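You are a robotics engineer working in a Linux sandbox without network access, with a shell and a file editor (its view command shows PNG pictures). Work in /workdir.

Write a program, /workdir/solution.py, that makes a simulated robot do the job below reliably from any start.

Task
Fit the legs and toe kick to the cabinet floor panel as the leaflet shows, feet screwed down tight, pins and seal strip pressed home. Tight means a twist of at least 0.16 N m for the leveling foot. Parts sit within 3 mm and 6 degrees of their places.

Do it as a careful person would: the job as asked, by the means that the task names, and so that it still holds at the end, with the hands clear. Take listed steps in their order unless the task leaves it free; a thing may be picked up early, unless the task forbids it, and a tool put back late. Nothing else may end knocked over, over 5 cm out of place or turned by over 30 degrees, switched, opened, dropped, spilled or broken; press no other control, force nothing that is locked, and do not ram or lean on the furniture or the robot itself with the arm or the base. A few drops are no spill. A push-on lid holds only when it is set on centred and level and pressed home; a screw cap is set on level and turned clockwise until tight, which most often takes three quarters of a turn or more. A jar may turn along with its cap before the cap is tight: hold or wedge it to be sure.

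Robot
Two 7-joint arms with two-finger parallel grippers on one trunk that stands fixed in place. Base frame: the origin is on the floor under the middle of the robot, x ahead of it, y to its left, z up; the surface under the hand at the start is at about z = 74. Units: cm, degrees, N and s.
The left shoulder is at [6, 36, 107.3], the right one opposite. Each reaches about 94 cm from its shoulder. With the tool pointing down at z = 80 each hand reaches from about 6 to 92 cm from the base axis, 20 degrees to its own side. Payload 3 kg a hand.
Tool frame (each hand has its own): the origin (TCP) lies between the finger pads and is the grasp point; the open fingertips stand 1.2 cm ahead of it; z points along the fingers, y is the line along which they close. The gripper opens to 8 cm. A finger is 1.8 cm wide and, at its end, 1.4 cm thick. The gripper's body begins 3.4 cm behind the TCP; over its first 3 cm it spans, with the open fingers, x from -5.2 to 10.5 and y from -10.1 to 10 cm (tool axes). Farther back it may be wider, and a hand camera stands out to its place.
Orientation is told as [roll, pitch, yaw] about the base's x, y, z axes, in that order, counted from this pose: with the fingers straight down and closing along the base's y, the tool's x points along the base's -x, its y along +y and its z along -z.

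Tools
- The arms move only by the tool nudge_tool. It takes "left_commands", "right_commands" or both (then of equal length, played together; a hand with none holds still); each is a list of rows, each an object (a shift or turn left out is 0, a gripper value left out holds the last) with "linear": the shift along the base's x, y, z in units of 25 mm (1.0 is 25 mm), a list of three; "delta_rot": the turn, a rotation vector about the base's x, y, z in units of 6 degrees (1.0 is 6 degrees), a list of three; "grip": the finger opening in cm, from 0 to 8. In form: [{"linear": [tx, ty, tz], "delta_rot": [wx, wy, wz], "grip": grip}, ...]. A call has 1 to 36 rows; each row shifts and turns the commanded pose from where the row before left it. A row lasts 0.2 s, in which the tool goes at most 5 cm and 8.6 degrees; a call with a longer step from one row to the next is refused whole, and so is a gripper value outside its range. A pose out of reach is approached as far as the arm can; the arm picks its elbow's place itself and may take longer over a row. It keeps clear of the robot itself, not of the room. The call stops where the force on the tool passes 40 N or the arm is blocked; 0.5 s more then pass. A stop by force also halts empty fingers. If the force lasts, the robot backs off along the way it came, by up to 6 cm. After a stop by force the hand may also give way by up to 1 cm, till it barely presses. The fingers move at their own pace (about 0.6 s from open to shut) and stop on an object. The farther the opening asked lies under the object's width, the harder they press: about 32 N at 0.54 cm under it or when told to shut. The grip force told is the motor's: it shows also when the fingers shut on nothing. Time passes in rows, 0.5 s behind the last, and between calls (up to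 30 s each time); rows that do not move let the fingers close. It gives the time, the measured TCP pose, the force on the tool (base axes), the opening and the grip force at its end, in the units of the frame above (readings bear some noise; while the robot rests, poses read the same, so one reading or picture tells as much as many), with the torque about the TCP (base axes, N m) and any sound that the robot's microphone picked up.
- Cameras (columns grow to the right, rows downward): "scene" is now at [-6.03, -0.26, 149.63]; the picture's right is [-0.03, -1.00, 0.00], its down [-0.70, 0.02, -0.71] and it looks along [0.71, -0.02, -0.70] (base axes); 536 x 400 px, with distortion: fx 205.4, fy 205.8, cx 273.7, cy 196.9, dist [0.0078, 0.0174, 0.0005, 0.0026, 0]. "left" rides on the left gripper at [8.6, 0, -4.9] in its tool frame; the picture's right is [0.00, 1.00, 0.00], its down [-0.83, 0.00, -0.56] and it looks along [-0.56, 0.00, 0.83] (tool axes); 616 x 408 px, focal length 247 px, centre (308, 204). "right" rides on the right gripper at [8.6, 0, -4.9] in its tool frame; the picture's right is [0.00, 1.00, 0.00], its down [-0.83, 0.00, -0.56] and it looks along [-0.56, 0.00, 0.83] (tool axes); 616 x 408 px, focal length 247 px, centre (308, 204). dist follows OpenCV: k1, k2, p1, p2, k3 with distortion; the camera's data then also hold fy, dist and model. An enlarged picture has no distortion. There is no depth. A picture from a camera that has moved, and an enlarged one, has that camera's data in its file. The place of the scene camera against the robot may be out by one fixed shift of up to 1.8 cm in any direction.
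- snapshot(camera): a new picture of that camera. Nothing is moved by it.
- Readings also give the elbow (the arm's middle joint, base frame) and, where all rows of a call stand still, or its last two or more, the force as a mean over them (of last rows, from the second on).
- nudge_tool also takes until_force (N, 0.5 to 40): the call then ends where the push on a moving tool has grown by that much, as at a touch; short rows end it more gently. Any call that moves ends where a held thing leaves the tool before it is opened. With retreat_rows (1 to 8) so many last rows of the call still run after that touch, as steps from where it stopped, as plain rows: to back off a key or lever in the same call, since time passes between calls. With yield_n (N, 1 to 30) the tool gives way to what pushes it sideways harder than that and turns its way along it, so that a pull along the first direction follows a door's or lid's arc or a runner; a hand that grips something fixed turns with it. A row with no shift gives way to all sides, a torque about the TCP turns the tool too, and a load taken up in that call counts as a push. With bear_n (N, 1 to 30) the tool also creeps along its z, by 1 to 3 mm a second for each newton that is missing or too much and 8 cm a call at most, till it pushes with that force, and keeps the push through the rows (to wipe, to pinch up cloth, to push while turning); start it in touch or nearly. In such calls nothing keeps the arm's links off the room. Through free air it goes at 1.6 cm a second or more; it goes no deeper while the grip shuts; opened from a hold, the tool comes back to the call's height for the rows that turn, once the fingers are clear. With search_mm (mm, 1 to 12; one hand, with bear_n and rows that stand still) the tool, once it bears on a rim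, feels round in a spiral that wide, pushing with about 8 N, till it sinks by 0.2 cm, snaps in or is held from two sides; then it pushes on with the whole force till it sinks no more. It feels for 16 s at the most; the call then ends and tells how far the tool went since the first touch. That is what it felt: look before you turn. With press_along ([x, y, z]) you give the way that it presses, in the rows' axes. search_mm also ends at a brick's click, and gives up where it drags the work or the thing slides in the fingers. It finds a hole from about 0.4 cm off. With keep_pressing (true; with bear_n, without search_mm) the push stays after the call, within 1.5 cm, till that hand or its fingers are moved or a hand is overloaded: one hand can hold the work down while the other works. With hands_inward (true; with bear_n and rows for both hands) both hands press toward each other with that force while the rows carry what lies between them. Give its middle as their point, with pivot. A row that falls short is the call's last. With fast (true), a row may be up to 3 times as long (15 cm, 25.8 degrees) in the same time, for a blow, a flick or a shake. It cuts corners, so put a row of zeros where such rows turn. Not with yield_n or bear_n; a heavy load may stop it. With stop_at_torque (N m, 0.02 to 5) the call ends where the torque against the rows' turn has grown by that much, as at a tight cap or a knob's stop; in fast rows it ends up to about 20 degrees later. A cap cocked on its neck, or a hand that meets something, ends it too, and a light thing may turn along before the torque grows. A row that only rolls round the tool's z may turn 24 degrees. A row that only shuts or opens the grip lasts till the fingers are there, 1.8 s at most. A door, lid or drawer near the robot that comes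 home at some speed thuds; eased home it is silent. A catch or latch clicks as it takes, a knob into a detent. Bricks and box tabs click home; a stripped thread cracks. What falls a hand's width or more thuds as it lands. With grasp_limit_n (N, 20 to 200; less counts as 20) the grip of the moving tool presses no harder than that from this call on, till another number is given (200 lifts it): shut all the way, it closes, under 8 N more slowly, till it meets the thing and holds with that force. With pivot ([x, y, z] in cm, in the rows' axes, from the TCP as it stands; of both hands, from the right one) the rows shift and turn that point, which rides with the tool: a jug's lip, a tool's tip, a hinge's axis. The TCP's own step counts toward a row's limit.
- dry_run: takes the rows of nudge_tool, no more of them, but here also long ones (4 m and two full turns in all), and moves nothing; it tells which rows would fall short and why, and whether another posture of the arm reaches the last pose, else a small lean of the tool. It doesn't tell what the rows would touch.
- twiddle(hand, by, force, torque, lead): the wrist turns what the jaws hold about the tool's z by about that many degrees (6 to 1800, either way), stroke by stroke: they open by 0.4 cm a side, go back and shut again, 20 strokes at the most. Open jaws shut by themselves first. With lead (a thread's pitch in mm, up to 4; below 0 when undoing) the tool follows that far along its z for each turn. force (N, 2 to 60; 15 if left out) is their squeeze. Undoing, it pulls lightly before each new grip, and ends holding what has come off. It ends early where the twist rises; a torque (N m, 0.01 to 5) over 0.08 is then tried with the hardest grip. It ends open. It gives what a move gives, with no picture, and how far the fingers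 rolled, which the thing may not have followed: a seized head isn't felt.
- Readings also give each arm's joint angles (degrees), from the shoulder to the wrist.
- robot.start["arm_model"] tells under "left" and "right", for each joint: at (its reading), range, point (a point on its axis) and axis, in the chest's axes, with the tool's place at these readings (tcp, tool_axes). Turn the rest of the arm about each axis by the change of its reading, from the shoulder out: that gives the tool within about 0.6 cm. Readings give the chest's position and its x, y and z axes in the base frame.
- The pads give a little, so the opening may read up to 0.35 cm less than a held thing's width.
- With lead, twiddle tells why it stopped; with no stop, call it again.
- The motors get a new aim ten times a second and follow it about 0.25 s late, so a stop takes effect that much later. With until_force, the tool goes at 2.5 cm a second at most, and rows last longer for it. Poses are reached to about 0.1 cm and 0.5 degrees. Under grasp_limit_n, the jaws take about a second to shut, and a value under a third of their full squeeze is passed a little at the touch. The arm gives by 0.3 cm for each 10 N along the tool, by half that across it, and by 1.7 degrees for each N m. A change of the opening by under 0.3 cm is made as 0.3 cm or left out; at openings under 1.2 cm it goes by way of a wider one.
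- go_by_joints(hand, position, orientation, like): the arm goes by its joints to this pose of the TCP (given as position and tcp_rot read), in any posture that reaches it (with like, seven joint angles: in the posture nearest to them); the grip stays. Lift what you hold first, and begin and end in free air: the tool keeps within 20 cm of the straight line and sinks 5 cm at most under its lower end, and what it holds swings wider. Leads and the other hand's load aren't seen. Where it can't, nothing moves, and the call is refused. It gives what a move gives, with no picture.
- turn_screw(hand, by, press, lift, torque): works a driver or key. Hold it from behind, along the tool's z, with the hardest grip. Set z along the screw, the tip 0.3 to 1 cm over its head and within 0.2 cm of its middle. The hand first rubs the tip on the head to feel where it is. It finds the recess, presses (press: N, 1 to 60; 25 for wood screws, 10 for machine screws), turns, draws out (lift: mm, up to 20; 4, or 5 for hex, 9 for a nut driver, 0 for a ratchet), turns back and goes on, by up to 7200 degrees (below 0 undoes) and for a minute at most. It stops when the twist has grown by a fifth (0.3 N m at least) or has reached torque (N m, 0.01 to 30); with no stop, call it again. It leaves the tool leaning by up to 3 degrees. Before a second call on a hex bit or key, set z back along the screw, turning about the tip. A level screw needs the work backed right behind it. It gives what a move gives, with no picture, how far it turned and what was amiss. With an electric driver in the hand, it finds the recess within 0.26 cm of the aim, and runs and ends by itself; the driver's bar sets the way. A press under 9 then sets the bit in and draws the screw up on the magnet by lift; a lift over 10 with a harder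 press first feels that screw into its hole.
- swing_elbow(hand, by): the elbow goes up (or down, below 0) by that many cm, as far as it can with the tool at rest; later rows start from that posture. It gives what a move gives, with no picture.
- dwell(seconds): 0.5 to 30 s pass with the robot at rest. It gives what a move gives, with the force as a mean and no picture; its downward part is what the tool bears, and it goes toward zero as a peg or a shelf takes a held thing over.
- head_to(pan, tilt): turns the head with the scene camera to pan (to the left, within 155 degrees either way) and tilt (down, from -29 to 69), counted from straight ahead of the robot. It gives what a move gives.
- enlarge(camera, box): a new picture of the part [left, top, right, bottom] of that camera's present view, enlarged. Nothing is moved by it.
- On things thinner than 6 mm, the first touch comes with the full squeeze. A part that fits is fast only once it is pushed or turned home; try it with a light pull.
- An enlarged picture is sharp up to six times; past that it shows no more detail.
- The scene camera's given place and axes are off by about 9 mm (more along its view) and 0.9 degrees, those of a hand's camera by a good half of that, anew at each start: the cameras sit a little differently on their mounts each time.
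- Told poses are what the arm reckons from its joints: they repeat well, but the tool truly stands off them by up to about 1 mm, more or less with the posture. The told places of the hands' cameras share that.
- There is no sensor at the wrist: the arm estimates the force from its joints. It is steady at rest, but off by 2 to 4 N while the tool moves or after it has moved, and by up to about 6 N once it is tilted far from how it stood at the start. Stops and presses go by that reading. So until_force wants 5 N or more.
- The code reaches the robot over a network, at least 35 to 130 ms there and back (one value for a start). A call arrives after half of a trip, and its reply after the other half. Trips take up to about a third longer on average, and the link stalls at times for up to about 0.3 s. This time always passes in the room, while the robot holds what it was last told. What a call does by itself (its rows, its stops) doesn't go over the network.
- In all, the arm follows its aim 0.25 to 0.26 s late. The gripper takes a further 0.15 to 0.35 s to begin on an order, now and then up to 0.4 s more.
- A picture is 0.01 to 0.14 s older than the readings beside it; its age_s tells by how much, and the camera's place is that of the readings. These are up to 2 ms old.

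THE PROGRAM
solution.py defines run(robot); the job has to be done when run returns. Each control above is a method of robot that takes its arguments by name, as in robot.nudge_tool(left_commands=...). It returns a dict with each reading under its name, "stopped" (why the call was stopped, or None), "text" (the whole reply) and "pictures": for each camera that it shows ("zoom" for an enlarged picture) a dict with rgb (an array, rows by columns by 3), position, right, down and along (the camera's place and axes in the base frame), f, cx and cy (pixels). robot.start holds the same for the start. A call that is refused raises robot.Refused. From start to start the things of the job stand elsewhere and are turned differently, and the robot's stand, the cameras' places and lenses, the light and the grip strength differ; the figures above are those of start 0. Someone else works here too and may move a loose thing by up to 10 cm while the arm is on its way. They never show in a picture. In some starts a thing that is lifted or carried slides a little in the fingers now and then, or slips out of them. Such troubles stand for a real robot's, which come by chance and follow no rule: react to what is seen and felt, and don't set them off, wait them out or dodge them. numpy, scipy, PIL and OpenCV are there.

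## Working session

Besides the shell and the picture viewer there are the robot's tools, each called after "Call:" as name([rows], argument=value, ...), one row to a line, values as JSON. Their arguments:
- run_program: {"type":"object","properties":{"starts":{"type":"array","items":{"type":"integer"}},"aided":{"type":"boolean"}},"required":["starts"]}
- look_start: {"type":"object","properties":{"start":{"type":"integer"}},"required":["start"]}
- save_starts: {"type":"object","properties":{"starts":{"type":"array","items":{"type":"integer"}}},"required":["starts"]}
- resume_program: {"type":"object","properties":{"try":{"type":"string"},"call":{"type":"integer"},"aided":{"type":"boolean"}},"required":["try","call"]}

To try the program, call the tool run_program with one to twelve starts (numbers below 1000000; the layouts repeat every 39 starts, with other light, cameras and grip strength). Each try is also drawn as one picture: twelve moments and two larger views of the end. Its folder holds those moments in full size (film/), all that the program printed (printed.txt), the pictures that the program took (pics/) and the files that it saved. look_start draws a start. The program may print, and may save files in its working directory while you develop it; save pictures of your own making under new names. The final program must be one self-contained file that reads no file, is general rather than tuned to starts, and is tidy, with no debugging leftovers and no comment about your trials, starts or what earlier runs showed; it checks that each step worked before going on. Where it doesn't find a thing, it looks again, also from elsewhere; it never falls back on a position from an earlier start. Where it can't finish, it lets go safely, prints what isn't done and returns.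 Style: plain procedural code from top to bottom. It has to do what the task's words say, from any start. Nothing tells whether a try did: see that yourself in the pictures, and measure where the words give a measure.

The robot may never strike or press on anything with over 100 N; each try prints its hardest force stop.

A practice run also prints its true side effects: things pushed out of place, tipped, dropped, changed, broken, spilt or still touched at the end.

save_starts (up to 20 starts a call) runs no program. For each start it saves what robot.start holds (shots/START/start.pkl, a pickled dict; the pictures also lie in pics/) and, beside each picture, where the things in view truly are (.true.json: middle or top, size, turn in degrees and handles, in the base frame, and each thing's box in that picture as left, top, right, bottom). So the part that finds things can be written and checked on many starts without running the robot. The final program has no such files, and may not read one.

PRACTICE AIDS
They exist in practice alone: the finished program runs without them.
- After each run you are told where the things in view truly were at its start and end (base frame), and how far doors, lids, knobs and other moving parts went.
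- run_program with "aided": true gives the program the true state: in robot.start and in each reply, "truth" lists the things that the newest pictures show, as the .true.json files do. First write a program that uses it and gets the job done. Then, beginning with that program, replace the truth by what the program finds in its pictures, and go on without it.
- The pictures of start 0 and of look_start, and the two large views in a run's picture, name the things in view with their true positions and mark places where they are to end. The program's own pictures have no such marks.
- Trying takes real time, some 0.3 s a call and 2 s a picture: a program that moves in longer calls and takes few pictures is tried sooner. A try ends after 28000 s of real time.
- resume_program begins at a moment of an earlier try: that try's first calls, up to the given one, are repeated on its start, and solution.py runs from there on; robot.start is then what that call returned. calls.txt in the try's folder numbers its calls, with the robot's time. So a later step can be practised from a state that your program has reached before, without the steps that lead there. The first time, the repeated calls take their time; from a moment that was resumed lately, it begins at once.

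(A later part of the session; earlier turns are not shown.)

```bash
cd /workdir && cat src/e_find.py src/f_plan.py
```

```text
def add(kind, pose, state='loose'):
    STATE['things'].append(dict(kind=kind, pose=pose, state=state, barred=[], missed=[]))
    return STATE['things'][-1]


def standing_poses(kind, level, yaws):
    return [shift(z=level) @ turn(z=yaw) @ resting(kind, (0, 0, -1)) for yaw in yaws]


def search_panel(view):
    poses = standing_poses('panel', TABLE, np.arange(-30, 31, 2.0))
    fits = [fit('panel', pose, [view], [0.5, 0.5, 0.6, 0.6, 0.6, 1])
            for pose in guesses('panel', [view], (52, 90, -18, 18), poses, 8)]
    return max(fits, key=lambda f: f[1], default=(None, 0.0))


def calibrate(hand):
    """Finds how the camera truly sits on the hand, from views of the panel at several turns of the wrist."""
    marks = np.array([[x, y, 0] for x, y in BIG_HOLES])
    for spot in ([60, 6], [68, 14], [54, -4]):
        travel(hand, posture([spot[0], spot[1] * SIDE[hand], 99], 0), 8)
        STATE['cast'].pop(hand, None)
        view = look(hand)
        panel, score = search_panel(view)
        log('panel first', score)  #DEV
        if score < 0.5:
            continue
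        seen = [(view['told'], apply(inv(view['camera']) @ panel, marks))]
        values = np.r_[np.zeros(6), panel[:3, 3] - STATE['offset'][hand], heading(panel[:3, 0])]

        def misfit(v):
            mount, holes = shift(*v[:3]) @ turn(*v[3:6]), apply(shift(*v[6:9]) @ turn(z=v[9]), marks)
            return np.r_[np.ravel([apply(told @ mount, points) - holes for told, points in seen]), 0.05 * v[:6]]

        for yaw, pitch in ((45, 0), (0, -18), (-70, 0), (-95, 30), (-160, 28), (-160, 0)):
            aim = panel[:3, 3] + [-3, 2 * SIDE[hand], 0]
            travel(hand, viewpoint(hand, aim, yaw * SIDE[hand], pitch, 28))
            view = look(hand)
            pose, score = fit('panel', panel, [view], [0.5, 0.5, 0.4, 0.5, 0.5, 0.7])
            log('panel view', yaw, pitch, round(score, 2), read(hand, 'joint angles'))  #DEV
            if score > 0.45:
                seen.append((view['told'], apply(inv(view['camera']) @ pose, marks)))
                values = least_squares(misfit, values, loss='soft_l1', f_scale=0.05).x
                STATE['mount'][hand] = shift(*values[:3]) @ turn(*values[3:6])
                panel = shift(*(values[6:9] + STATE['offset'][hand])) @ turn(z=values[9])
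        errors = abs(misfit(values)[:-6]).reshape(len(seen), -1).mean(1)
        log('calibration', hand, values, errors)  #DEV
        if (errors < 0.13).sum() >= 6:
            known = things('panel') or [add('panel', shift(z=TABLE + 1.8 - panel[2, 3]) @ panel, 'fixed')]
            offset = known[0]['pose'][:3, 3] - values[6:9]
            STATE['offset'][hand] = offset if norm(offset[:2]) < 0.8 else offset * UP
            return
    raise RuntimeError('the panel was not found')


def blockers_for(*parts):
    """The other things that can hide these parts."""
    return solids_of([t for t in things() if t['state'] != 'lost' and not any(t is part for part in parts)])


def overlaps(kind, pose, standing):
    """Whether a part at this pose would take up room that another part has."""
    points = apply(pose, 0.8 * MODELS[kind]['skin'] + 0.2 * MODELS[kind]['middle'])
    return any(((planes[:, :3] @ points.T + planes[:, 3:]).max(0) < 0).mean() > 0.12
               for t in standing if t['kind'] in GRASPS and t['state'] != 'lost'
               for planes in placed_solids([planes_of(MODELS[t['kind']]['corners'])], t['pose']))


def discover(kind, views, region, poses, wanted, tilt=0.3):
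    """Looks for parts of a kind that are not yet known, and adds up to so many of them."""
    doubt = [0.25, 0.25, 0.07 + 0.03 * tilt, tilt, tilt, max(min(15 / MODELS[kind]['radius'], 5), tilt)]
    trials = [pose for pose in guesses(kind, views, region, poses, 60) if not overlaps(kind, pose, things())]
    found = []
    while trials and len(found) < wanted:
        blockers = blockers_for()
        fits = sorted((fit(kind, pose, views, doubt, blockers) for pose in trials[:14]), key=lambda f: -f[1])
        pose, score = max([fit(kind, pose, views, doubt, blockers) for pose, _ in fits[:3]] + fits[:1],
                          key=lambda f: f[1])
        log('discover', kind, desc(pose), score, len(trials))  #DEV
        if score < SURE or overlaps(kind, pose, things()):
            trials = trials[14:]
            continue
        pose = right_way_round(pose, views, blockers) if kind == 'board' else pose
        middle = apply(pose, MODELS[kind]['middle']) - apply(level_pose(pose), MODELS[kind]['middle'])
        found.append(add(kind, shift(*middle[:2], poses[0][2, 3] - pose[2, 3]) @ level_pose(pose)))
        trials = [pose for pose in trials if not overlaps(kind, pose, found)]
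    return found


SURE = 0.4


def views_of(hand, point, turns, distance=31):
    views = []
    withdraw(OTHER[hand])
    for ahead, yaw, pitch in turns:
        travel(hand, viewpoint(hand, point + [ahead, 0, 0], yaw * SIDE[hand], pitch, distance), None if hand in STATE['held'] else 8)
        views.append(look(hand))
    return views


# For each hand: its kinds of part, how many, how high their lowest points stand, and their likely turns.
STOCK = dict(left=[('socket', 4, 1.5, range(0, 360, 12)), ('pin', 4, 0.8, [0]), ('leg', 4, 0, range(0, 90, 15))],
             right=[('foot', 4, 0.6, [0]), ('clip', 2, 0, range(0, 360, 12)),
                    ('seal', 1, 0, np.arange(66, 115, 1.5)), ('board', 1, 0.6, np.arange(66, 115, 1.5))])


def survey(hand):
    """Finds the parts on one hand's side of the bench, and what they stand in; gives the views."""
    side, views = SIDE[hand], []
    for turns in ([(-8, 0, 0), (8, 0, 0), (0, -100, 10)], [(-4, 50, 0), (6, -150, 25)], [(-8, -60, 0), (12, -30, -15)]):
        views += views_of(hand, np.array([74, 31 * side, TABLE + 2]), turns)
        for kind, count, height, yaws in STOCK[hand]:
            if len(things(kind)) < count:
                discover(kind, views[-3:], (48, 102, *sorted([8 * side, 52 * side])),
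                         standing_poses(kind, TABLE + height, yaws), count - len(things(kind)))
        for view in views:
            view['cache'].clear()
        if all(len(things(kind)) == count for kind, count, _, _ in STOCK[hand]):
            return views
    for kind, count, _, _ in STOCK[hand]:
        if not things(kind):
            raise RuntimeError(f'no {kind} was found')
        for _ in range(count - len(things(kind))):
            add(kind, shift(74, 31 * side, TABLE), 'lost')
    return views


def note_fixtures(views):
    """Adds the trays and the board's rest, which lie under their parts, and the leaflet on its stand."""
    sockets, feet = [np.array([t['pose'][:3, 3] for t in things(kind, state='loose')]) * [1, 1, 0]
                     for kind in ('socket', 'foot')]
    across = np.mean([t['pose'][:3, 1] for t in things('socket', state='loose')], 0)
    add('socket tray', shift(*sockets.mean(0)) @ turn(z=heading(across)) @ shift(2.8, -1.15, TABLE), 'fixed')
    spokes = feet - feet.mean(0)
    yaw = np.degrees(np.angle(-((spokes[:, 0] + 1j * spokes[:, 1]) ** 4).sum())) / 4
    add('foot tray', shift(*feet.mean(0)) @ turn(z=yaw) @ shift(z=TABLE), 'fixed')
    add('rest', things('board')[0]['pose'] @ shift(z=-0.6), 'fixed')
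    poses = [shift(z=TABLE) @ turn(z=yaw) @ resting('leaflet', (0, -1, 0)) for yaw in np.arange(-20, 21, 2.0)]
    fits = [fit('leaflet', pose, views, [0.5, 0.5, 0.1, 0.1, 0.5, 1], blockers_for())
            for pose in guesses('leaflet', views, (92, 112, -25, 25), poses, 10)]
    log('leaflet', [(desc(p), round(s, 2)) for p, s in sorted(fits, key=lambda f: -f[1])[:2]])  #DEV
    if fits:
        add('leaflet', max(fits, key=lambda f: f[1])[0], 'fixed')


# ---------------------------------------------------------------- choosing a grasp

def directions(*angles):
    return [turn(z=angle)[:3, 0] for angle in angles]


ANY, ENDS = directions(*range(0, 360, 15)), [UP, -UP]
RING = [direction for direction in ANY if abs(direction[1]) > 0.8]

# Where a part may be held: a point in it, its width there, the directions in which the fingers may close,
# and how far ahead of the tool's centre that point may lie. The best come first.
GRASPS = {
    'socket': [((0, 0, 1.6), 4.15, ANY, (0.4, 0.75, 0)), ((0, 0, 0.25), 4.76, directions(90, 270), (0, 0.5))],
    'pin': [((0, 0, 0.6), 1.5, ANY, (0.8, 0.95)), ((0, 0, 0.95), 1.5, ANY, (0.9, 0)),
            ((0, 0, -0.3), 2.95, ENDS, (0.75, 0.95))],
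    'leg': [((0, 0, 6.2), 3.2, ANY, (0, 0.6, 0.9)), ((0, 0, 4.6), 3.2, ANY, (0.2, 0.9)),
            ((0, 0, 2.9), 3.2, ANY, (0.2, 0.9)), ((0, 0, 0.9), 2.4, directions(0, 90, 180, 270), (0.4, 0.9)),
            ((0, 0, 3.6), 7.2, ENDS, (0.2, 0.7))],
    'clip': [((0, 0, 0.6), 4.3, RING, (0.85, 1.05, 0)), ((0.575, 0, 0.6), 5.45, directions(0, 180), (0.85, 1.05, 0)),
             ((3.15, 0, 2.4), 2.0, directions(90, 270), (0.3, 0.8)),
             *(((x, y, 0.6), 1.2, ENDS, (0.5,)) for x, y in circle(1.9, start=110, end=250, count=3))],
    'foot': [((0, 0, 0.7), 4.75, ANY, (0.75, 1.0, 0)), ((0, 0, -1.0), 2.0, ANY, (0.4, 0.9)),
             ((0, 0, -0.3), 3.4, ENDS, (0.4,))],
    'board': [((0, 0, 7.2), 1.6, directions(0, 180), (0.2, 0.6, 0.9))],
    'seal': [((0, y, 0.6), 2.1, directions(0, 180), (0.85, 1.1, 1.35)) for y in (0, 3, -3)]
            + [((0, 0, 0.6), 1.2, ENDS, (0, 0.5))],
}
PITCHES = np.array([turn(y=pitch) for pitch in range(0, 360, 5)])
HOVER = 4.5


def grasps_of(kind, pose):
    """All ways to hold a part that lies in this pose: their costs, tool poses in the part's frame, and widths."""
    up, found = pose[2, :3], []
    levelling = turn(z=wrap(heading(up), 15) if abs(up[2]) < 0.99 else 0)
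    for rank, (centre, width, closings, depths) in enumerate(GRASPS[kind]):
        offsets = [(0.2 * k + abs(aside), shift(aside, 0, -depth))
                   for k, depth in enumerate(depths) for aside in (0, 0.45, -0.45)]
        for closing in apply(levelling, closings) if len(closings) > 4 else closings:
            ahead = np.eye(3)[0] if closings is ENDS else -UP
            upright = shift(*centre)
            upright[:3, :3] = np.c_[np.cross(closing, ahead), closing, ahead]
            turned = upright @ PITCHES
            found += [(0.4 * rank + cost, grasp @ offset, width)
                      for grasp in turned[slant(pose @ turned) < 9] for cost, offset in offsets]
    return [np.array(column) for column in zip(*found)]


def slant(poses):
    """What it costs that the tool leans and that its fingers do not close level; more than 9 will not do."""
    side, ahead = abs(poses[..., 2, 1]), -poses[..., 2, 2]
    lean = np.degrees(np.arccos(ahead.clip(-1, 1)))
    return lean / 50 + 0.08 * (lean > 3) + 2 * side + 99 * ((side > 0.58) | (lean > 56))


def hindrance(hand, poses, opening, room):
    """What it costs to come down to tool poses with the fingers this far open; more than 9 cannot be done."""
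    cost = np.maximum(strain(hand, poses), strain(hand, shift(z=HOVER) @ poses))
    cost += 99 * (clearance(poses, np.vstack(HAND_BODY), room[1]) < 0.1)
    free = cost < 9
    cost[free] += [99, 0.4, 0.4] @ (hand_clearance(poses[free], (opening + 0 * cost)[free], room) < 0.1)
    return cost


def penalties(part, poses):
    """What it costs to try tool poses again that have not worked with this part."""
    return sum(cost * (norm((poses - other) * [1, 1, 1, 0.15], axis=(1, 2)) < 0.35) for other, cost in part['barred'])


def shuts_freely(kind, grasps, widths):
    """Whether the fingers can shut to these widths without meeting another portion of the part."""
    points = apply_each(grasps, finger_points(widths + 0.3))
    return np.all([(points @ planes[:, :3].T + planes[:, 3]).max(-1).min(-1) > 0.06
                   for planes in MODELS[kind]['solids']], 0)


def in_batches(costs, size, best):
    """Yields the indices of costs, the lowest first, for as long as they can still beat the best move."""
    order = np.argsort(costs)
    for first in range(0, len(order), size):
        batch = order[first:first + size]
        if costs[batch[0]] >= best['cost'] - 0.02:
            return
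        yield batch[costs[batch] < best['cost']]


def best_move(hand, part, pose, goals, room):
    """The cheapest grasp and goal (cost, pose) with which a part that lies in this pose can be taken and put there."""
    kind, best = part['kind'], dict(cost=9.0)
    extras, ends = (np.array(column) for column in zip(*goals))
    around = np.maximum(room, room_of([dict(kind=kind, pose=pose)], MARGINS[:1]))
    costs, grasps, widths = grasps_of(kind, pose)
    starts = pose @ grasps
    rolls = wrist_state(hand, starts)[1]
    costs += slant(starts) + penalties(part, starts) + abs(rolls - read(hand, 'joint angles')[6]) / 700
    attitudes = ends[np.unique(ends[:, 2, :3].round(2), axis=0, return_index=True)[1]]
    least = costs + strain(hand, starts) + np.min([slant(end @ grasps) for end in attitudes], 0)
    for batch in in_batches(least, 48, best):
        openings = np.minimum(widths[batch] + [[1.4], [0.8]], 8.0)
        ways = np.array([hindrance(hand, starts[batch], opening, around) for opening in openings]) + [[0], [0.5]]
        picks = costs[batch] + ways.min(0) + 99 * ~shuts_freely(kind, grasps[batch], widths[batch])
        tools = ends @ grasps[batch, None]
        totals = picks[:, None] + extras + slant(tools) + abs(wrist_state(hand, tools)[1] - rolls[batch, None]) / 500
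        totals += 99 * (strain(hand, tools) > 9) + 3 * np.maximum(0, -tools[..., 2, 0] - 0.42)
        for pairs in in_batches(totals.ravel(), 64, best):
            rows, columns = np.unravel_index(pairs, totals.shape)
            full = totals[rows, columns] + hindrance(hand, tools[rows, columns], widths[batch[rows]] + 0.8, room)
            row, index = rows[full.argmin()], columns[full.argmin()]
            if full.min() < best['cost']:
                best.update(cost=full.min(), hand=hand, grasp=grasps[batch[row]], width=widths[batch[row]],
                            opening=openings[ways[:, row].argmin(), row], goal=ends[index], index=index)
    return best if 'hand' in best else None
```

```bash
cd /workdir && sed -n 1,330p src/g_steps.py
```

```text
# ---------------------------------------------------------------- where the parts belong

# For each kind: the hand that fits it, how far above its place it first meets its mate, and the heights above
# its place at which the fingers may let it go.
FITTING = dict(socket=('left', 1.1, [0]), pin=('left', 1.8, [0.45, 0.95]), leg=('left', 1.7, [0]),
               clip=('right', 5.5, [0.8, 1.3, 2.0]), foot=('right', 2.0, [0]), board=('right', 2.05, [0]),
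               seal=('right', 0.9, [0]))
MATES = dict(socket='panel', pin='socket', leg='socket', clip='leg', foot='leg', board='clip', seal='board')


def panel():
    return things('panel')[0]


def move_panel(pose):
    """Takes note that the panel, with all that is on it, now lies at this pose."""
    change = pose @ inv(panel()['pose'])
    for thing in [panel(), *things(state='fitted')]:
        thing['pose'] = change @ thing['pose']


def on_panel(kind, corner=None):
    return next(iter(things(kind, state='fitted', corner=corner)), None)


def place_of(kind, corner=None):
    base = panel()['pose']
    if kind == 'seal':
        return level_pose(on_panel('board')['pose']) @ shift(z=7.4)
    if kind == 'board':
        return base @ shift(11.53)
    x, y = BIG_HOLES[corner]
    if kind == 'clip':
        return base @ shift(x, y, 2.2)
    offsets = dict(socket=shift(), pin=shift(TAB, 0, 0.5), leg=shift(z=0.5), foot=shift(z=7.7))
    return base @ shift(x, y) @ turn(z=-90 * np.sign(y)) @ offsets[kind]


def spin_of(part):
    """How far a fitted socket or clip has to be turned about its axis to point the right way."""
    return wrap(heading(place_of(part['kind'], part['corner'])[:3, 0]) - heading(part['pose'][:3, 0]))


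# ---------------------------------------------------------------- keeping track of the parts

def refit(thing, views, doubt):
    """Fits a known thing to views anew; tells whether it was seen at its place."""
    pose, score = fit(thing['kind'], thing['pose'], views, doubt, blockers_for(thing))
    log('refit', thing['kind'], 'by', (pose[:3, 3] - thing['pose'][:3, 3]), rotation_of(pose @ inv(thing['pose'])).round(1), 'score', score)  #DEV
    seen = score > 0.3 and norm(pose[:3, 3] - thing['pose'][:3, 3]) < 1.2
    if seen:
        thing['pose'] = pose
    return seen


def refit_work(views):
    """Fits the panel and all that is on it as one body; tells whether it was seen."""
    group = [(t['kind'], t['pose'], blockers_for(t)) for t in [panel(), *things(state='fitted')]]
    pivot = panel()['pose'][:3, 3]
    fits = [fit_group(group, pivot, views, [0.2, 0.2, 0.07, 0, 0, 0.7])]
    if fits[0][1] < 0.45:
        fits.append(fit_group(group, pivot, views, [0.7, 0.7, 0.07, 0, 0, 2.0]))
    motion, score = max(fits, key=lambda f: f[1])
    log('refit work by', apply(motion, pivot) - pivot, rotation_of(motion).round(1), 'score', score, len(fits))  #DEV
    if score > 0.33:
        move_panel(level_pose(motion @ panel()['pose']))
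    return score > 0.33


def find_work(hand):
    """Looks for the panel afresh."""
    for yaw in (0, -50, 40):
        views = views_of(hand, np.array([68, 0, TABLE + 2]), [(0, yaw, 0)], 34)
        pose, score = search_panel(views[0])
        if score > 0.35:
            move_panel(shift(z=TABLE + 1.8 - pose[2, 3]) @ level_pose(pose))
            if refit_work(views):
                return
    raise RuntimeError('the panel was not found again')


def refit_held(hand, views):
    """Measures how the held part sits in the fingers. It slides most readily downward, and turns between the pads."""
    part, pose = STATE['held'][hand], tool(hand)
    sideways, pads = unit(np.cross(pose[:3, 1], UP)), apply(pose, [0, 0, 0.5])
    axes, blockers = np.c_[sideways, pose[:3, 1], np.cross(sideways, pose[:3, 1])], blockers_for(part)

    def fit_from(change, doubt, handicap):
        motion, score = fit_group([(part['kind'], change @ part['pose'], blockers)], pads, views, doubt, axes)
        return motion @ change, score - handicap

    if part['kind'] in LONG:
        doubt = np.array([0.25, 0.15, 0.2, 0.5, 1.0, 0.7])
        changes = [shift(*slide * sideways) for slide in np.arange(-10, 10.1, 0.8)]
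    else:
        doubt = np.array([0.04, 0.03, 0.15, 0.3, 0.6, 2.0])
        changes = [about(pads, np.r_[0, 0, 0, angle * pose[:3, 1]]) for angle in range(-36, 37, 9)]
    fits = [fit_from(np.eye(4), doubt, 0)]
    if fits[0][1] < 0.6 if part['kind'] in LONG else fits[0][1] < 0.5:
        fits += [fit_from(np.eye(4), 4 * doubt, 0.05), *(fit_from(c, 1.5 * doubt, 0.05) for c in changes)]
    motion, score = max(fits, key=lambda f: f[1])
    log('held', part['kind'], 'by', apply(inv(pose) @ motion, pose[:3, 3]), rotation_of(inv(pose) @ motion @ pose).round(1), 'score', score, len(fits), fits[0][1])  #DEV
    if score > 0.25:
        part['pose'] = motion @ part['pose']
        part['grip'] = inv(pose) @ part['pose']


def seen_in_place(part, views):
    """Whether a fitted part is seen fully down in its place. Notes how a socket or clip has spun there."""
    kind, place = part['kind'], part['pose']
    doubt = [0.15, 0.15, 0.2, 0.5, 0.5, 0.5] if kind in LONG else [0.04, 0.04, 0.2, 0.2, 0.2, 2.5]
    spins = kind in ('socket', 'clip')
    pose, score = (fit if kind == 'leg' else fit_closely)(kind, place, views, doubt, blockers_for(part), (0, 0, 0))
    error = inv(place_of(kind, part['corner'])) @ pose
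    log('in place', kind, part['corner'], desc(error), 'score', score, truth_of(part))  #DEV
    if score < 0.3 or abs(error[2, 3]) > 0.38 or norm(error[:2, 3]) > 0.3 or lean_of(error) > 4:
        return False
    if spins or kind in LONG:
        part['pose'] = place @ turn(z=heading((inv(place) @ pose)[:3, 0])) if spins else level_pose(pose)
    return True


def search_round(part, views, centre, reach):
    """The best pose and score for a lost part near a point, among all the ways in which it can have come to lie."""
    kind, last = part['kind'], part['pose']
    model, heights, blockers = MODELS[kind], room_of(others(part), [0])[0], blockers_for(part)
    twins = [t for t in others(part) if t['kind'] == kind]
    doubt = np.array([0.3, 0.3, 0.2, *[min(16 / model['radius'], 6)] * 3])
    lying = [turn(z=yaw) @ pose for pose in (resting(kind, down) for down in DOWNS[kind])
             for yaw in yaws_of(kind, pose, np.clip(70 / model['radius'], 3, 20))]

    def square(point, half):
        return point[0] - half, point[0] + half, point[1] - half, point[1] + half

    def rating(pose, score):
        gap, middle = clearance(pose, model['skin'], heights), apply(pose, model['middle'])
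        unlikely = gap > 0.5 or (gap < -0.6 and lean_of(pose) > 20)
        return score - 0.08 * unlikely - 0.05 * sum(norm(middle - miss) < 0.8 for miss in part['missed'])

    def best(fitter, poses, count, doubt=doubt):
        fits = [fitter(kind, pose, views, doubt, blockers) for pose in poses if not overlaps(kind, pose, twins)]
        rated = [(pose, rating(pose, score)) for pose, score in fits if not overlaps(kind, pose, twins)]
        return sorted(rated, key=lambda f: -f[1])[:count]

    trials = [shift(z=-drop) @ last for drop in np.arange(0, middle_of(part)[2] - TABLE, 0.5)]
    trials += guesses(kind, views, square(centre, reach), [shift(*-middle_of(part)[:2]) @ t for t in trials], 12)
    fits = best(fit, trials + guesses(kind, views, square(centre, reach), lying, 60, heights), 6)
    log('stage one', [(desc(p), round(float(s), 2)) for p, s in fits[:2]])  #DEV
    if fits and fits[0][1] < 0.6:
        for middle in np.unique([apply(pose, model['middle']).round() for pose, _ in fits[:3]], axis=0):
            levels = [shift(z=middle[2] + rise - apply(pose, model['middle'])[2]) @ pose
                      for rise in np.arange(-1, 1.1, 0.5) for pose in lying]
            fits += best(fit, guesses(kind, views, square(middle, 1.5), levels, 20), 3)
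    fits = best(fit_closely, [pose for pose, _ in best(fit, [pose for pose, _ in fits], 3)], 3, 0.5 * doubt)
    log('search', kind, len(trials), [(desc(p), round(float(s), 2)) for p, s in fits])  #DEV
    pose, score = fits[0] if fits else (None, 0.0)
    return right_way_round(pose, views, blockers) if fits and kind == 'board' else pose, score


def find_again(part):
    """Looks for a part that was dropped or moved: first round its last place, then all over the bench."""
    last, best = middle_of(part), (None, 0.0)
    spots = sorted(product((60, 82), (-31, 0, 31)), key=lambda spot: norm(spot - last[:2]))
    for index, spot in enumerate([last[:2], *spots, last[:2]]):
        hand = 'left' if spot[1] + 8 * SIDE[FITTING[part['kind']][0]] > 0 else 'right'
        turns = [(0, 0, 0), (0, -75, 10), (0, 50, 0)] if index < 7 else [(0, -35, 20), (0, -140, 25), (0, 20, -20)]
        views = views_of(hand, np.r_[spot, TABLE + 2], turns, 25 if index % 7 == 0 else 31)
        refit_work(views)
        best = max(best, search_round(part, views, spot, 12 if index % 7 == 0 else 18), key=lambda f: f[1])
        if best[1] > 0.5 - 0.02 * index:
            part.update(pose=best[0], state='loose', strayed=True)
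            log('found again', part['kind'], desc(part['pose']), best[1], truth_of(part))  #DEV
            return
    raise RuntimeError(f"the {part['kind']} was not found again")


# ---------------------------------------------------------------- taking a part and letting it go

def choose(part, goals, hands):
    """How to take a part to one of its goals, with the first of the hands that can; None if there is no way."""
    room = room_of(others(part))
    for hand in hands:
        for _ in range(6):
            move = best_move(hand, part, part['pose'], goals, room)
            if move is None:
                break
            stops = [shift(z=lift) @ end @ move['grasp'] for end in (part['pose'], move['goal']) for lift in (HOVER, 0)]
            log('choose', part['kind'], hand, 'cost', move['cost'], numbers_of(hand, stops[1]).round(1), numbers_of(hand, stops[3]).round(1), 'open', move['opening'], 'at', move['grasp'][:3, 3].round(2))  #DEV
            if max(stop[2, 2] for stop in stops) < -0.98 or arm_can(hand, stops):
                return move
            part['barred'].append((stops[1], 9.0))
    return None


def take(part, move):
    """Looks at a part from just above and, if it lies where it was, takes it and lifts it."""
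    hand, kind = move['hand'], part['kind']
    withdraw(OTHER[hand])
    travel(hand, shift(z=HOVER) @ part['pose'] @ move['grasp'], move['opening'])
    turning = np.clip(12 / MODELS[kind]['radius'], 1.2, 3)
    height, leaning = (0.1, turning / 2) if part.get('strayed') else (0.04, turning / 12)
    if not refit(part, [look(hand)], [0.22, 0.22, height, leaning, leaning, turning]):
        part['state'] = 'lost'
        part['missed'].append(middle_of(part))
        raise RuntimeError(f'the {kind} is not where it was')
    target = part['pose'] @ move['grasp']
    if not step_to(hand, shift(z=1.6) @ target, 1.0, until_force=12):
        step_to(hand, target, 0.5, until_force=10)
    width = set_grip(hand, 0) if error_of(hand, target) < 0.35 else 0
    if not -0.45 < width - move['width'] < 0.25:
        set_grip(hand, move['opening'])
        glide(hand, shift(z=HOVER) @ tool(hand))
        part['state'] = 'lost'
        part['barred'].append((target, 1.0))
        part['missed'].append(middle_of(part))
        raise RuntimeError(f'the {kind} did not come to lie between the fingers')
    grip = inv(tool(hand)) @ part['pose']
    grip[1, 3] -= (grip @ move['grasp'])[1, 3]
    part.update(grip=grip, width=width, origin=part['pose'], state='held', snaps=STATE['snaps'], adopted=False)
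    STATE['held'][hand] = part
    glide(hand, shift(z=2.5) @ tool(hand), 0.8)


def holding_at(hand, pose, height=0.0):
    """The tool's pose with the held part so far above a pose."""
    return shift(z=height) @ pose @ inv(STATE['held'][hand]['grip'])


def height_over(hand, pose):
    return tool(hand)[2, 3] - holding_at(hand, pose)[2, 3]


def let_go(hand, **features):
    part = STATE['held'].pop(hand)
    part.update({'pose': tool(hand) @ part['grip'], 'hand': hand, **features})
    if read(hand, 'opening') < part['width'] + 0.6:
        set_grip(hand, part['width'] + 0.9)
    glide(hand, shift(z=HOVER) @ tool(hand), 1.5)


def space_map(heights, level):
    """For each cell, how far it is to the nearest thing that stands higher than a level."""
    return CELL * cv2.distanceTransform((heights < level + 0.25).astype(np.uint8), cv2.DIST_L2, 5)


def free_spots(part):
    """The places on the panel and the bench that have the most room round them."""
    heights, rated = room_of(others(part), [0])[0], []
    for level in (TABLE, panel()['pose'][2, 3]):
        space = space_map(level + abs(heights - level), level)
        for point in np.mgrid[59:80:1.5, -45:46:1.5, level:level + 1].reshape(3, -1).T:
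            rated.append((min(space[cells_of(point)], 8) - norm(point[:2] - [65, 0]) / 40, point))
    spots = []
    for _, point in sorted(rated, key=lambda r: -r[0]):
        if len(spots) < 3 and all(norm(point - spot) > 6 for spot in spots):
            spots.append(point)
    return spots


def places_to_rest(part, poses):
    """Free places (cost, pose) for a part that is to lie in one of these ways; the more upright the better."""
    places = [(0.2 * k + lean_of(pose) / 25, shift(*spot) @ turn(z=yaw) @ pose)
              for k, spot in enumerate(free_spots(part)) for pose in poses for yaw in range(0, 360, 30)]
    heights = room_of(others(part), [0])[0]
    return [(cost, pose) for cost, pose in places if clearance(pose, MODELS[part['kind']]['skin'], heights) > -0.3]


def set_down(hand, goal):
    travel(hand, holding_at(hand, goal, 2.5))
    step_to(hand, holding_at(hand, goal, -0.4), 0.3, until_force=7)
    let_go(hand, state='lost')


def put_aside(hand):
    """Sets the held part down where there is room; a long one goes back to where it was taken."""
    part = STATE['held'][hand]
    glide(hand, shift(z=2) @ tool(hand), 1.0, until_force=15)
    if part['kind'] in LONG:
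        return set_down(hand, part['origin'])
    costs, goals = zip(*places_to_rest(part, [resting(part['kind'], -(tool(hand) @ part['grip'])[2, :3])]))
    tools = np.array([holding_at(hand, goal) for goal in goals])
    swings = abs(wrist_state(hand, tools)[1] - read(hand, 'joint angles')[6]) / 200
    set_down(hand, goals[np.argmin(costs + swings + hindrance(hand, tools, part['width'] + 0.8, room_of(others())))])


def first_move(part, places, goals, hands):
    """A move to one of the places, if possible one from which the part can go on to a goal."""
    room, first = room_of(others(part)), None
    for _ in range(6):
        move = choose(part, places, hands) if places else None
        if move is None:
            break
        if any(best_move(hand, part, move['goal'], goals, room) for hand in hands):
            return move
        first = first or move
        places = [(cost, pose) for cost, pose in places if norm(pose - move['goal']) > 1.2]
    return first


def ways_to_shove(part, hands):
    """Pushes with the shut fingers that a part is free to follow: cost, hand, the tool's first pose, the shift."""
    skin, middle = MODELS[part['kind']]['skin'], middle_of(part)
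    points, room = apply(part['pose'], skin), room_of(others(part), (0, *MARGINS))
    around, floor = np.maximum(room[1:], room_of([part], MARGINS[:1])), points[:, 2].min()
    space = sum(np.minimum(space_map(room[0], floor + height), 4 + height) for height in (0.3, 4))
    tilts = [np.zeros(3), *(lean * axis for lean in (15, 30) for axis in ANY[::3])]
    attitudes = np.array([posture([0, 0, 0], yaw, tilt) for yaw in range(0, 360, 15) for tilt in tilts])
    tips = apply_each(attitudes, np.vstack(finger_pieces(0)[::2]))
    for hand, direction, rise in product(hands, ANY[::2], (0.2, 0.6 * (points[:, 2].max() - floor))):
        starts, behind = attitudes.copy(), ((points - middle) @ direction).min() - 0.5 - (tips @ direction).max(1)
        starts[:, :3, 3] = middle + np.outer(behind, direction)
        starts[:, 2, 3] = floor + rise - tips[..., 2].min(1)
        costs, least = hindrance(hand, starts, 0, around), slant(starts) + penalties(part, starts) + rise
        for length in range(1, 11):
            slide, end, free = shift(*length * direction), middle + length * direction, costs < 9
            if not free.any() or end[0] < 55 or clearance(slide @ part['pose'], skin, room[0]) < -0.4:
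                break
            costs[free] = np.maximum(costs[free], hindrance(hand, slide @ starts[free], 0, room[1:]))
            if costs.min() < 9 and length % 2 == 0:
                best = np.argmin(costs + least)
                yield costs[best] + least[best] + length / 20 - space[cells_of(end)] / 2, hand, starts[best], slide


def shove(part, goals, hands):
    """Pushes a part that no hand can take toward more room, if possible to where it can go on to a goal."""
    ways, room = sorted(ways_to_shove(part, hands), key=lambda way: way[0]), room_of(others(part))
    if not ways:
        part.update(state='lost', missed=[*part['missed'], middle_of(part)])
```

```bash
cd /workdir && sed -n 330,630p src/g_steps.py; cat src/h_main.py src/dev_hooks.py
```

```text
        part.update(state='lost', missed=[*part['missed'], middle_of(part)])
        raise RuntimeError(f"the {part['kind']} lies where no hand can get at it")
    _, hand, start, slide = next((way for way in ways[:30] if best_move(way[1], part, way[3] @ part['pose'], goals, room)),
                                 ways[0])
    log('shove', part['kind'], hand, numbers_of(hand, start).round(1), slide[:3, 3])  #DEV
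    part['barred'].append((start, 1.0))
    push(hand, start, slide @ start)
    part.update(state='lost', pose=slide @ part['pose'])


def push(hand, start, end):
    withdraw(OTHER[hand])
    travel(hand, shift(z=HOVER) @ start, 0)
    step_to(hand, start, 0.8, until_force=10)
    step_to(hand, end, 0.5, until_force=10)
    glide(hand, shift(z=HOVER) @ tool(hand), 1.5)


def turn_over(part, goals, hands):
    """Lays a part that cannot go straight to a goal nearer to upright, or else where there is more room."""
    kind, lean, down = part['kind'], lean_of(part['pose']), -part['pose'][2, :3]
    poses = [shift(z=0.7 * (less > 0)) @ resting(kind, apply(turn(z=heading(down) + side) @ turn(y=-less), -UP))
             for less in LEANS[kind] if less < lean - 10 for side in range(0, 360, 90 if lean > 150 else 360)]
    better, roomier = places_to_rest(part, poses), places_to_rest(part, [resting(kind, down)])
    move = first_move(part, better, goals, hands) or first_move(part, roomier, goals + better, hands)
    if move is None:
        return shove(part, roomier or goals, hands)
    take(part, move)
    set_down(move['hand'], move['goal'])


# ---------------------------------------------------------------- setting a part in its place

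def views_along(hand):
    """Views of the toe kick from one end and from aslant, by the hand that is free."""
    point, views = apply(place_of('board'), [-0.8, 7 * SIDE[hand], 6]), []
    for yaw, pitch in ((-45, -22), (-90, -24)):
        travel(hand, viewpoint(hand, point, yaw * SIDE[hand], pitch, 29), 8)
        views.append(look(hand))
    return views


def line_up(hand, corner, yaw):
    """Holds the part just over its place, measures both, and gives the pose that it is to go to."""
    kind = STATE['held'][hand]['kind']

    def goal():
        place = place_of(kind, corner)
        if kind == 'pin':
            place[:3, 3] = apply(on_panel('socket', corner)['pose'], [TAB, 0, 0.5])
        return place @ turn(z=yaw)

    aside = shift(0.7 * (kind == 'board'))
    travel(hand, holding_at(hand, goal() @ aside, FITTING[kind][1] + (0.9 if kind in LONG else 1.8)))
    views = views_along(OTHER[hand]) if kind in LONG else [look(hand)]
    refit_held(hand, views)
    if kind == 'pin':
        seen_in_place(on_panel('socket', corner), views)
    if not refit_work(views):
        find_work(OTHER[hand] if kind in LONG else hand)
        return None
    if kind in ('pin', 'seal'):
        seen_in_place(on_panel('socket', corner) if kind == 'pin' else on_panel('board'), views)
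    return goal()


def lower(hand, goal, entry, stop):
    """Lowers the held part into its mate until it is stop above its goal, feeling for the way in if it catches."""
    for height, pace, force in ((entry + 0.7, 1.0, 12), (entry + 0.25, 0.4, 10), (stop - 0.15, 0.25, 9)):
        if height < height_over(hand, goal):
            step_to(hand, holding_at(hand, goal, height), pace, until_force=force)
    log('lowered', tool(hand)[:3, 3] - holding_at(hand, goal)[:3, 3], rotation_of(tool(hand) @ inv(holding_at(hand, goal))).round(1))  #DEV
    if height_over(hand, goal) > max(stop + 0.2, entry - 0.7):
        play(hand, [{}] * 5, bear_n=10, search_mm=4, press_along=[0, 0, -1])
        log('searched', tool(hand)[:3, 3] - holding_at(hand, goal)[:3, 3])  #DEV
    return height_over(hand, goal) < stop + 0.3


def poke(hand, path, stop):
    """Takes the held pin along a path, just clear of what it stood on, and lowers it; tells how high it then is."""
    now, height = tool(hand), height_over(hand, path[-1]) + 0.12
    poses = [shift(z=0.12) @ now] + [shift(*(holding_at(hand, pose, height) - now)[:3, 3]) @ now for pose in path]
    play(hand, rows_for(now, poses), until_force=12)
    step_to(hand, holding_at(hand, path[-1], stop - 0.15), 0.25, until_force=9)
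    log('poked', tool(hand)[:3, 3] - holding_at(hand, path[-1])[:3, 3])  #DEV
    return height_over(hand, path[-1])


def lower_pin(hand, goal, corner, stop):
    """Sets the pin's tip in the socket's tab, swings the tab with it, and pokes along that arc for the panel's hole."""
    socket, deep = on_panel('socket', corner), max(0.85, stop + 0.15)
    for height, pace, force in ((2.7, 1.0, 12), (2.25, 0.4, 10), (stop - 0.15, 0.25, 9)):
        step_to(hand, holding_at(hand, goal, height), pace, until_force=force)
    log('spin', spin_of(socket), 'lowered', tool(hand)[:3, 3] - holding_at(hand, goal)[:3, 3])  #DEV
    for aside in np.outer((0.15, -0.15, 0.3, -0.3), tool(hand)[:3, 0] * [1, 1, 0]):
        if height_over(hand, goal) > 1.8 and poke(hand, [shift(*aside) @ goal], stop) <= 1.8:
            goal = shift(*aside) @ goal
    for miss in (0, 2, -2, 4, -4):
        if deep < height_over(hand, goal) <= 1.8:
            start, swing = socket['pose'], spin_of(socket) + miss
            socket['pose'] = start @ turn(z=swing)
            arc = [start @ turn(z=angle) for angle in np.linspace(0, swing, int(abs(swing) / 4) + 2)[1:]]
            path = [shift(*apply(pose, [TAB, 0, 0]) - apply(start, [TAB, 0, 0])) @ goal for pose in arc]
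            poke(hand, path, stop)
            goal = path[-1]
    if height_over(hand, goal) <= deep:
        socket['pose'] = place_of('socket', corner)
    return height_over(hand, goal) <= deep


def lower_board(hand, goal):
    """Brings the board's face up to the tongues and slides it down them, so that its brackets go over them."""
    for aside, height in ((0.6, 2.6), (-0.15, 2.5), (-0.15, 1.2), (0, -0.15)):
        step_to(hand, holding_at(hand, goal @ shift(aside), height), 0.25, until_force=8)
        log('board', aside, height, tool(hand)[:3, 3] - holding_at(hand, goal)[:3, 3], rotation_of(tool(hand) @ inv(holding_at(hand, goal))).round(1))  #DEV
        if height_over(hand, goal) > max(height, 0) + 0.35:
            return False
    return True


def lower_seal(hand, goal):
    for height, pace in ((1.4, 0.4), (1.1, 0.3), (-0.4, 0.15)):
        step_to(hand, holding_at(hand, goal, height), pace, until_force=14)
        log('seal', height, tool(hand)[:3, 3] - holding_at(hand, goal)[:3, 3], rotation_of(tool(hand) @ inv(holding_at(hand, goal))).round(1))  #DEV
    return height_over(hand, goal) < 1.0


def screw_down(hand):
    """Turns the foot until it is tight, and tells whether it got so."""
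    for _ in range(4):
        stopped = call('twiddle', hand=hand, by=1800, force=20, torque=0.3, lead=4)['stopped']
        if stopped:
            return 'torque' in stopped
    return False


def insert(hand, corner, yaw, stop):
    """Lines the held part up and puts it into its mate; tells whether it went in."""
    kind = STATE['held'][hand]['kind']
    goal, entry = line_up(hand, corner, yaw), FITTING[kind][1]
    if goal is None:
        return False
    if kind == 'pin':
        return lower_pin(hand, goal, corner, stop)
    if kind in LONG:
        return (lower_board if kind == 'board' else lower_seal)(hand, goal)
    return lower(hand, goal, entry, 1.55 if kind == 'foot' else stop)


def set_in(part, corner):
    """Takes a part to its place and leaves it there."""
    kind = part['kind']
    first, _, stops = FITTING[kind]
    hands = [first, OTHER[first]]
    ways = [(0.6 * k, stop, yaw) for k, stop in enumerate(stops) for yaw in range(0, 360, SYMMETRY[kind] or 15)]
    goals = [(cost, place_of(kind, corner) @ shift(z=stop) @ turn(z=yaw)) for cost, stop, yaw in ways]
    move = choose(part, goals, hands)
    if move is None:
        turn_over(part, goals, hands)
        return
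    take(part, move)
    hand, (_, stop, yaw) = move['hand'], ways[move['index']]
    if not any(insert(hand, corner, yaw, stop) for _ in range(3)):
        put_aside(hand)
        for mate in things(MATES[kind], state='fitted'):
            if corner in (None, mate['corner']):
                inspect(mate, at_hand=False)
        raise RuntimeError(f'the {kind} did not go into its place')
    on_axis = norm(part['grip'][:2, 3]) < 0.25 and part['grip'][2, 2] < -0.998
    tight = kind == 'foot' and on_axis and screw_down(hand)
    let_go(hand, state='fitted', corner=corner, done=False, tight=tight, pose=place_of(kind, corner) @ turn(z=yaw))


def easiest(point, yaws, opening, hands):
    """The hand, and its pose at a point with one of these turns, that comes down most easily."""
    poses, room = np.array([posture(point, yaw) for yaw in yaws]), room_of(others())
    costs = np.array([hindrance(hand, shift(z=0.4) @ poses, opening, room) + 2 * rank
                      + abs(wrist_state(hand, poses)[1] - read(hand, 'joint angles')[6]) / 300
                      for rank, hand in enumerate(hands)])
    row, column = np.unravel_index(costs.argmin(), costs.shape)
    return hands[row], poses[column]


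def press(hand, pose, force):
    """Presses down with the shut fingers to a tool pose; tells how far above it they come to rest."""
    withdraw(OTHER[hand])
    if read(hand, 'opening') > 0.3:
        set_grip(hand, 0)
    travel(hand, shift(z=2.5) @ pose)
    step_to(hand, shift(z=1.0) @ pose, 0.5, until_force=10)
    step_to(hand, shift(z=-0.3 - 0.03 * force) @ pose, 0.15, until_force=force)
    height = tool(hand)[2, 3] - pose[2, 3]
    log('pressed', force, height)  #DEV
    glide(hand, shift(z=2.5) @ pose)
    return height


def press_home(part, spots):
    """Presses on spots of a part's top, harder if no snap is heard; tells whether it is fully down at all of them."""
    place, hands = place_of(part['kind'], part['corner']), [part['hand'], OTHER[part['hand']]]
    yaws = heading(place[:3, 0]) + np.array([0, 180, 20, -20, 160, 200, 90, -90])
    for force in (24, 38):
        heights = [press(*easiest(apply(place, spot) + 1.2 * UP, yaws, 0, hands), force) for spot in spots]
        if STATE['snaps'] > part['snaps'] and max(heights) < 0.45:
            return True
    return max(np.abs(heights)) < 0.35


def tighten(foot):
    """Takes hold of a foot that stands in its leg and screws it down; tells whether it got tight."""
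    hand, pose = easiest(apply(foot['pose'], [0, 0, 1.45]), range(0, 360, 30), 6.2, HANDS[::-1])
    withdraw(OTHER[hand])
    travel(hand, shift(z=HOVER) @ pose, 6.2)
    step_to(hand, pose, 0.8, until_force=10)
    foot.update(tight=screw_down(hand), hand=hand, pose=place_of('foot', foot['corner']))
    glide(hand, shift(z=HOVER) @ tool(hand), 1.5)
    return foot['tight']


def square_clip(clip, hand):
    """Turns a clip on its leg by shutting the fingers on its tongue where the tongue ought to be."""
    place = place_of('clip', clip['corner'])
    _, pose = easiest(apply(place, [3.5, 0, 4.0]), heading(place[:3, 0]) + np.array([0, 180]), 7.5, [hand])
    withdraw(OTHER[hand])
    travel(hand, shift(z=HOVER) @ pose, 7.5)
    step_to(hand, pose, 0.6, until_force=10)
    set_grip(hand, 2.05)
    set_grip(hand, 4)
    glide(hand, shift(z=HOVER) @ pose, 1.5)
    clip['pose'] = place


def inspect(part, at_hand=True):
    """Looks whether a fitted part sits in its place: from where the hand is, and if in doubt from two more sides."""
    hand = part['hand']
    for first in (True, False):
        if first and part['kind'] in LONG:
            withdraw('right')
            views = views_along('left')
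        elif first and at_hand:
            views = [look(hand)]
        else:
            turns = [(0, -30, -12), (0, -110, 15)] if first else [(0, 10, 0), (0, -70, 10)]
            views = views_of(hand, middle_of(part), turns, 22)
        if refit_work(views) and seen_in_place(part, views):
            return
    part['state'] = 'lost'
    raise RuntimeError(f"the {part['kind']} does not sit in its place")


def finish(part):
    """Presses home what has to be pressed, and makes sure that the part is as it should be."""
    kind, fast = part['kind'], True
    if kind == 'foot':
        fast = part['tight'] or tighten(part)
    if kind in ('pin', 'seal'):
        fast = press_home(part, [(0, y, 1.2) for y in ((0, -11, 11) if kind == 'seal' else (0,))])
    inspect(part)
    if not fast:
        raise RuntimeError(f'the {kind} is not fast')
    part['done'] = True


def adopt(part, corner):
    """Counts a part as set in its place if that is where it was found again."""
    kind, place = part['kind'], place_of(part['kind'], corner)
    error = inv(place) @ part['pose']
    highest = dict(pin=1.1, foot=2.1, seal=0.7).get(kind, 0.38)
    askew = kind in ('socket', 'clip', 'board') and abs(heading(error[:3, 0])) > 40
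    if norm(error[:2, 3]) < 0.3 and -0.4 < error[2, 3] < highest and lean_of(error) < 6 and not askew:
        height = max(error[2, 3], 0) if kind == 'foot' else 0
        part.update(state='fitted', corner=corner, done=False, tight=False, adopted=True, hand=FITTING[kind][0],
                    pose=place @ shift(z=height) @ turn(z=heading(error[:3, 0])))


def pull_panel():
    """Draws the panel near by its two near sockets, so that either hand reaches all of its holes."""
    for corner, (hand, yaws) in enumerate(zip(HANDS, ((-90, -70, -110), (-60, -45, 120, 135)))):
        hold = inv(panel()['pose']) @ easiest(apply(place_of('socket', corner), 2 * UP), yaws, 5.8, [hand])[1]
        travel(hand, shift(z=HOVER) @ panel()['pose'] @ hold, 5.8)
        if not refit_work([look(hand)]) or step_to(hand, panel()['pose'] @ hold, 1.0, until_force=12):
            raise RuntimeError('the panel could not be taken by its sockets')
    call('nudge_tool', left_commands=[dict(grip=0)], right_commands=[dict(grip=0)])
    start = panel()['pose']
    goal, yaw = shift(62.6, 0, start[2, 3]), heading(start[:3, 0])
    motions = [shift(*(start + s * (goal - start))[:3, 3]) @ turn(z=yaw * (1 - s)) @ inv(start)
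               for s in np.linspace(0, 1, 25)[1:]]
    call('nudge_tool', **{f'{hand}_commands': rows_for(tool(hand), [m @ tool(hand) for m in motions]) for hand in HANDS})
    move_panel(goal)
    call('nudge_tool', left_commands=[dict(grip=5.6)], right_commands=[dict(grip=5.6)])
    call('nudge_tool', **{f'{hand}_commands': [dict(linear=[0, 0, 0.7])] * 4 for hand in HANDS})
    withdraw('right')
    if not refit_work([look('left')]):
        find_work('left')


# ---------------------------------------------------------------- the job

STEPS = [*product(['socket', 'pin'], range(4)), *product(['leg'], (3, 2, 1, 0)), ('clip', 2), ('clip', 3),
         *product(['foot'], (2, 3, 0, 1)), ('board', None), ('seal', None)]
CORNERS = {0: 'near left ', 1: 'near right ', 2: 'far left ', 3: 'far right ', None: ''}


def get_ready():
    """Calibrates both hand cameras and finds all the parts."""
    views = []
    STATE['things'] = []
    for hand in HANDS[::-1]:
        STATE['offset'][hand], STATE['mount'][hand] = np.zeros(3), np.eye(4)
        withdraw(OTHER[hand])
        calibrate(hand)
        views += views_of(hand, np.array([88, 8 * SIDE[hand], TABLE + 6]), [(0, 0, -15)]) + survey(hand)[2:3]
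    note_fixtures(views)


def steps_left():
    return [(kind, corner) for kind, corner in STEPS if not things(kind, state='fitted', corner=corner, done=True)]


def check_clips():
    for hand, corner in (('left', 2), ('right', 3)):
        clip = on_panel('clip', corner)
        for _ in range(3):
            views = views_of(hand, apply(clip['pose'], [3, 0, 2]), [(0, -80, 10)], 20)
            if not (refit_work(views) and seen_in_place(clip, views)):
                inspect(clip)
            if abs(spin_of(clip)) < 4.5:
                break
            square_clip(clip, hand)


def do_step(kind, corner):
    for part in things(state='lost'):
        find_again(part)
    for part in things(kind, state='loose', adopted=False):
        if on_panel(kind, corner) is None:
            adopt(part, corner)
    if on_panel(kind, corner) is None:
        if (kind, corner) not in STEPS[:2] and panel()['pose'][0, 3] > 63.6 and not things('leg', state='fitted'):
            pull_panel()
        if kind == 'board':
            check_clips()
        set_in(min(things(kind, state='loose'),
                   key=lambda t: t['pose'][0, 3] + 0.3 * abs(t['pose'][1, 3]) - 100 * t.get('strayed', 0)), corner)
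    if on_panel(kind, corner):
        finish(on_panel(kind, corner))


def lift_clear(hand):
    """Lets go of what a hand holds and lifts it clear; an arm that has stretched through is bent again."""
    if hand in STATE['held']:
        let_go(hand, state='lost')
    if tool(hand)[2, 3] < 93:
        glide(hand, shift(z=93 - tool(hand)[2, 3]) @ tool(hand))
    if read(hand, 'joint angles')[3] < 27:
        call('go_by_joints', hand=hand, position=list(rest_pose(hand)[:3, 3]), orientation=[0, 0, 0],
             like=[0, -20, 0, 135, 0, 65, 0])


def succeeds(action, *arguments):
    """Does an action; tells whether it went through, and prints what went wrong if not."""
    try:
        action(*arguments)
    except (RuntimeError, STATE['robot'].Refused) as trouble:
        print(trouble)
        log('TROUBLE', trouble)  #DEV
        return False
    return True


def free_hands():
    for hand in HANDS:
        if hand in STATE['held']:
            succeeds(put_aside, hand)
        succeeds(lift_clear, hand)


def run(robot):
    STATE.update(robot=robot, reading=robot.start)
    for hand in HANDS:
        STATE['bias'][hand] = (camera_of(robot.start['pictures'][hand]) @ inv(MOUNT))[:3, 3] - read(hand, 'position')
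        STATE['offset'][hand] = np.zeros(3)
    ready = any(succeeds(get_ready) for _ in range(3))
    tries = dict.fromkeys(STEPS, 0)
    while ready and steps_left() and tries[steps_left()[0]] < 10:
        step = steps_left()[0]
        checkpoint('%s%s_%d' % (*step, tries[step]))  #DEV
        tries[step] += 1
        if not succeeds(do_step, *step):
            free_hands()
    for hand in HANDS:
        succeeds(withdraw, hand)
    log('real', time.time() - DEV['t0'], 'cpu', time.process_time(), 'left', steps_left())  #DEV
    missing = ', '.join(CORNERS[corner] + kind for kind, corner in steps_left())
    print(f'Not done: {missing}.' if missing else 'Done.')


DEV = dict(log=open('log.txt', 'w'), views=0, calls=0, truth={}, save=True, t0=time.time())  #DEV
np.set_printoptions(precision=3, suppress=True, linewidth=220)  #DEV
def log(*a):  #DEV
    t = STATE['reading']['time'] if STATE['reading'] else 0  #DEV
    print('[%d %.0f]' % (DEV['calls'], t), *[round(x, 3) if isinstance(x, float) else x for x in a], file=DEV['log'], flush=True)  #DEV
def desc(T): return '%s yaw %.1f lean %.1f' % (T[:3, 3].round(2), heading(T[:3, 0]), lean_of(T))  #DEV
def dev_call(name, arguments, reply):  #DEV
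    DEV['calls'] += 1  #DEV
    if 'truth' in reply: DEV['truth'] = reply['truth']  #DEV
    if name in ('nudge_tool', 'twiddle', 'dwell'):  #DEV
        hand = arguments.get('hand') or ('left' if 'left_commands' in arguments else 'right')  #DEV
        extra = {k: str(v).split('; the commanded')[0].replace('the force on the tool changed by as much as was asked', 'FORCE') for k, v in reply.items() if not k.startswith(('left_', 'right_', 'chest', 'head', 'stopped in', 'left joints', 'right joints')) and k not in ('text', 'time', 'pictures', 'truth') and v}  #DEV
        opts = {k: v for k, v in arguments.items() if not k.endswith('commands')}  #DEV
        log('    .', hand[0], len(arguments.get(hand + '_commands', [])), opts or '', tool(hand)[:3, 3].round(2), read(hand, 'tcp_rot'), 'F', read(hand, 'contact_force'), 'g', read(hand, 'opening'), read(hand, 'finger_force'), extra or '')  #DEV
def dev_view(hand, picture, view):  #DEV
    DEV['views'] += 1; view['id'] = DEV['views']  #DEV
    log('    view', view['id'], hand, picture['f'])  #DEV
    if DEV['save']: pickle.dump(dict(picture=dict(picture, rgb=cv2.imencode('.png', picture['rgb'])[1]), camera=view['camera'], cast=STATE['cast'][hand], fingers=view['fingers'], tool=view['tool'], told=view['told'], truth=DEV['truth'], things=[dict(kind=t['kind'], pose=t['pose'], state=t['state']) for t in things()]), open('v%03d.pkl' % view['id'], 'wb'))  #DEV
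def checkpoint(name):  #DEV
    log('CHECKPOINT', name, 'call', DEV['calls'])  #DEV
    pickle.dump(({k: v for k, v in STATE.items() if k not in ('robot', 'reading')}, DEV['calls']), open('cp_%s.pkl' % name, 'wb'))  #DEV
def truth_of(part):  #DEV
    c = middle_of(part); T = DEV['truth']  #DEV
    t = min(T, key=lambda t: norm(np.array(t['centre']) - c)) if T else None  #DEV
    return t and (t['name'], t['centre'], t['yaw'], t['tilt'], t['foot_top_z'])  #DEV
def resume(robot):  #DEV
    if 'RESUME' not in globals(): return False  #DEV
    import base64  #DEV
    state, DEV['calls'] = pickle.loads(base64.b64decode(RESUME)); DEV['views'] = 200  #DEV
    STATE.update(state); STATE.update(robot=robot, reading=robot.start)  #DEV
    if 'left_position' not in robot.start: call('dwell', seconds=0.5)  #DEV
    return True  #DEV
```

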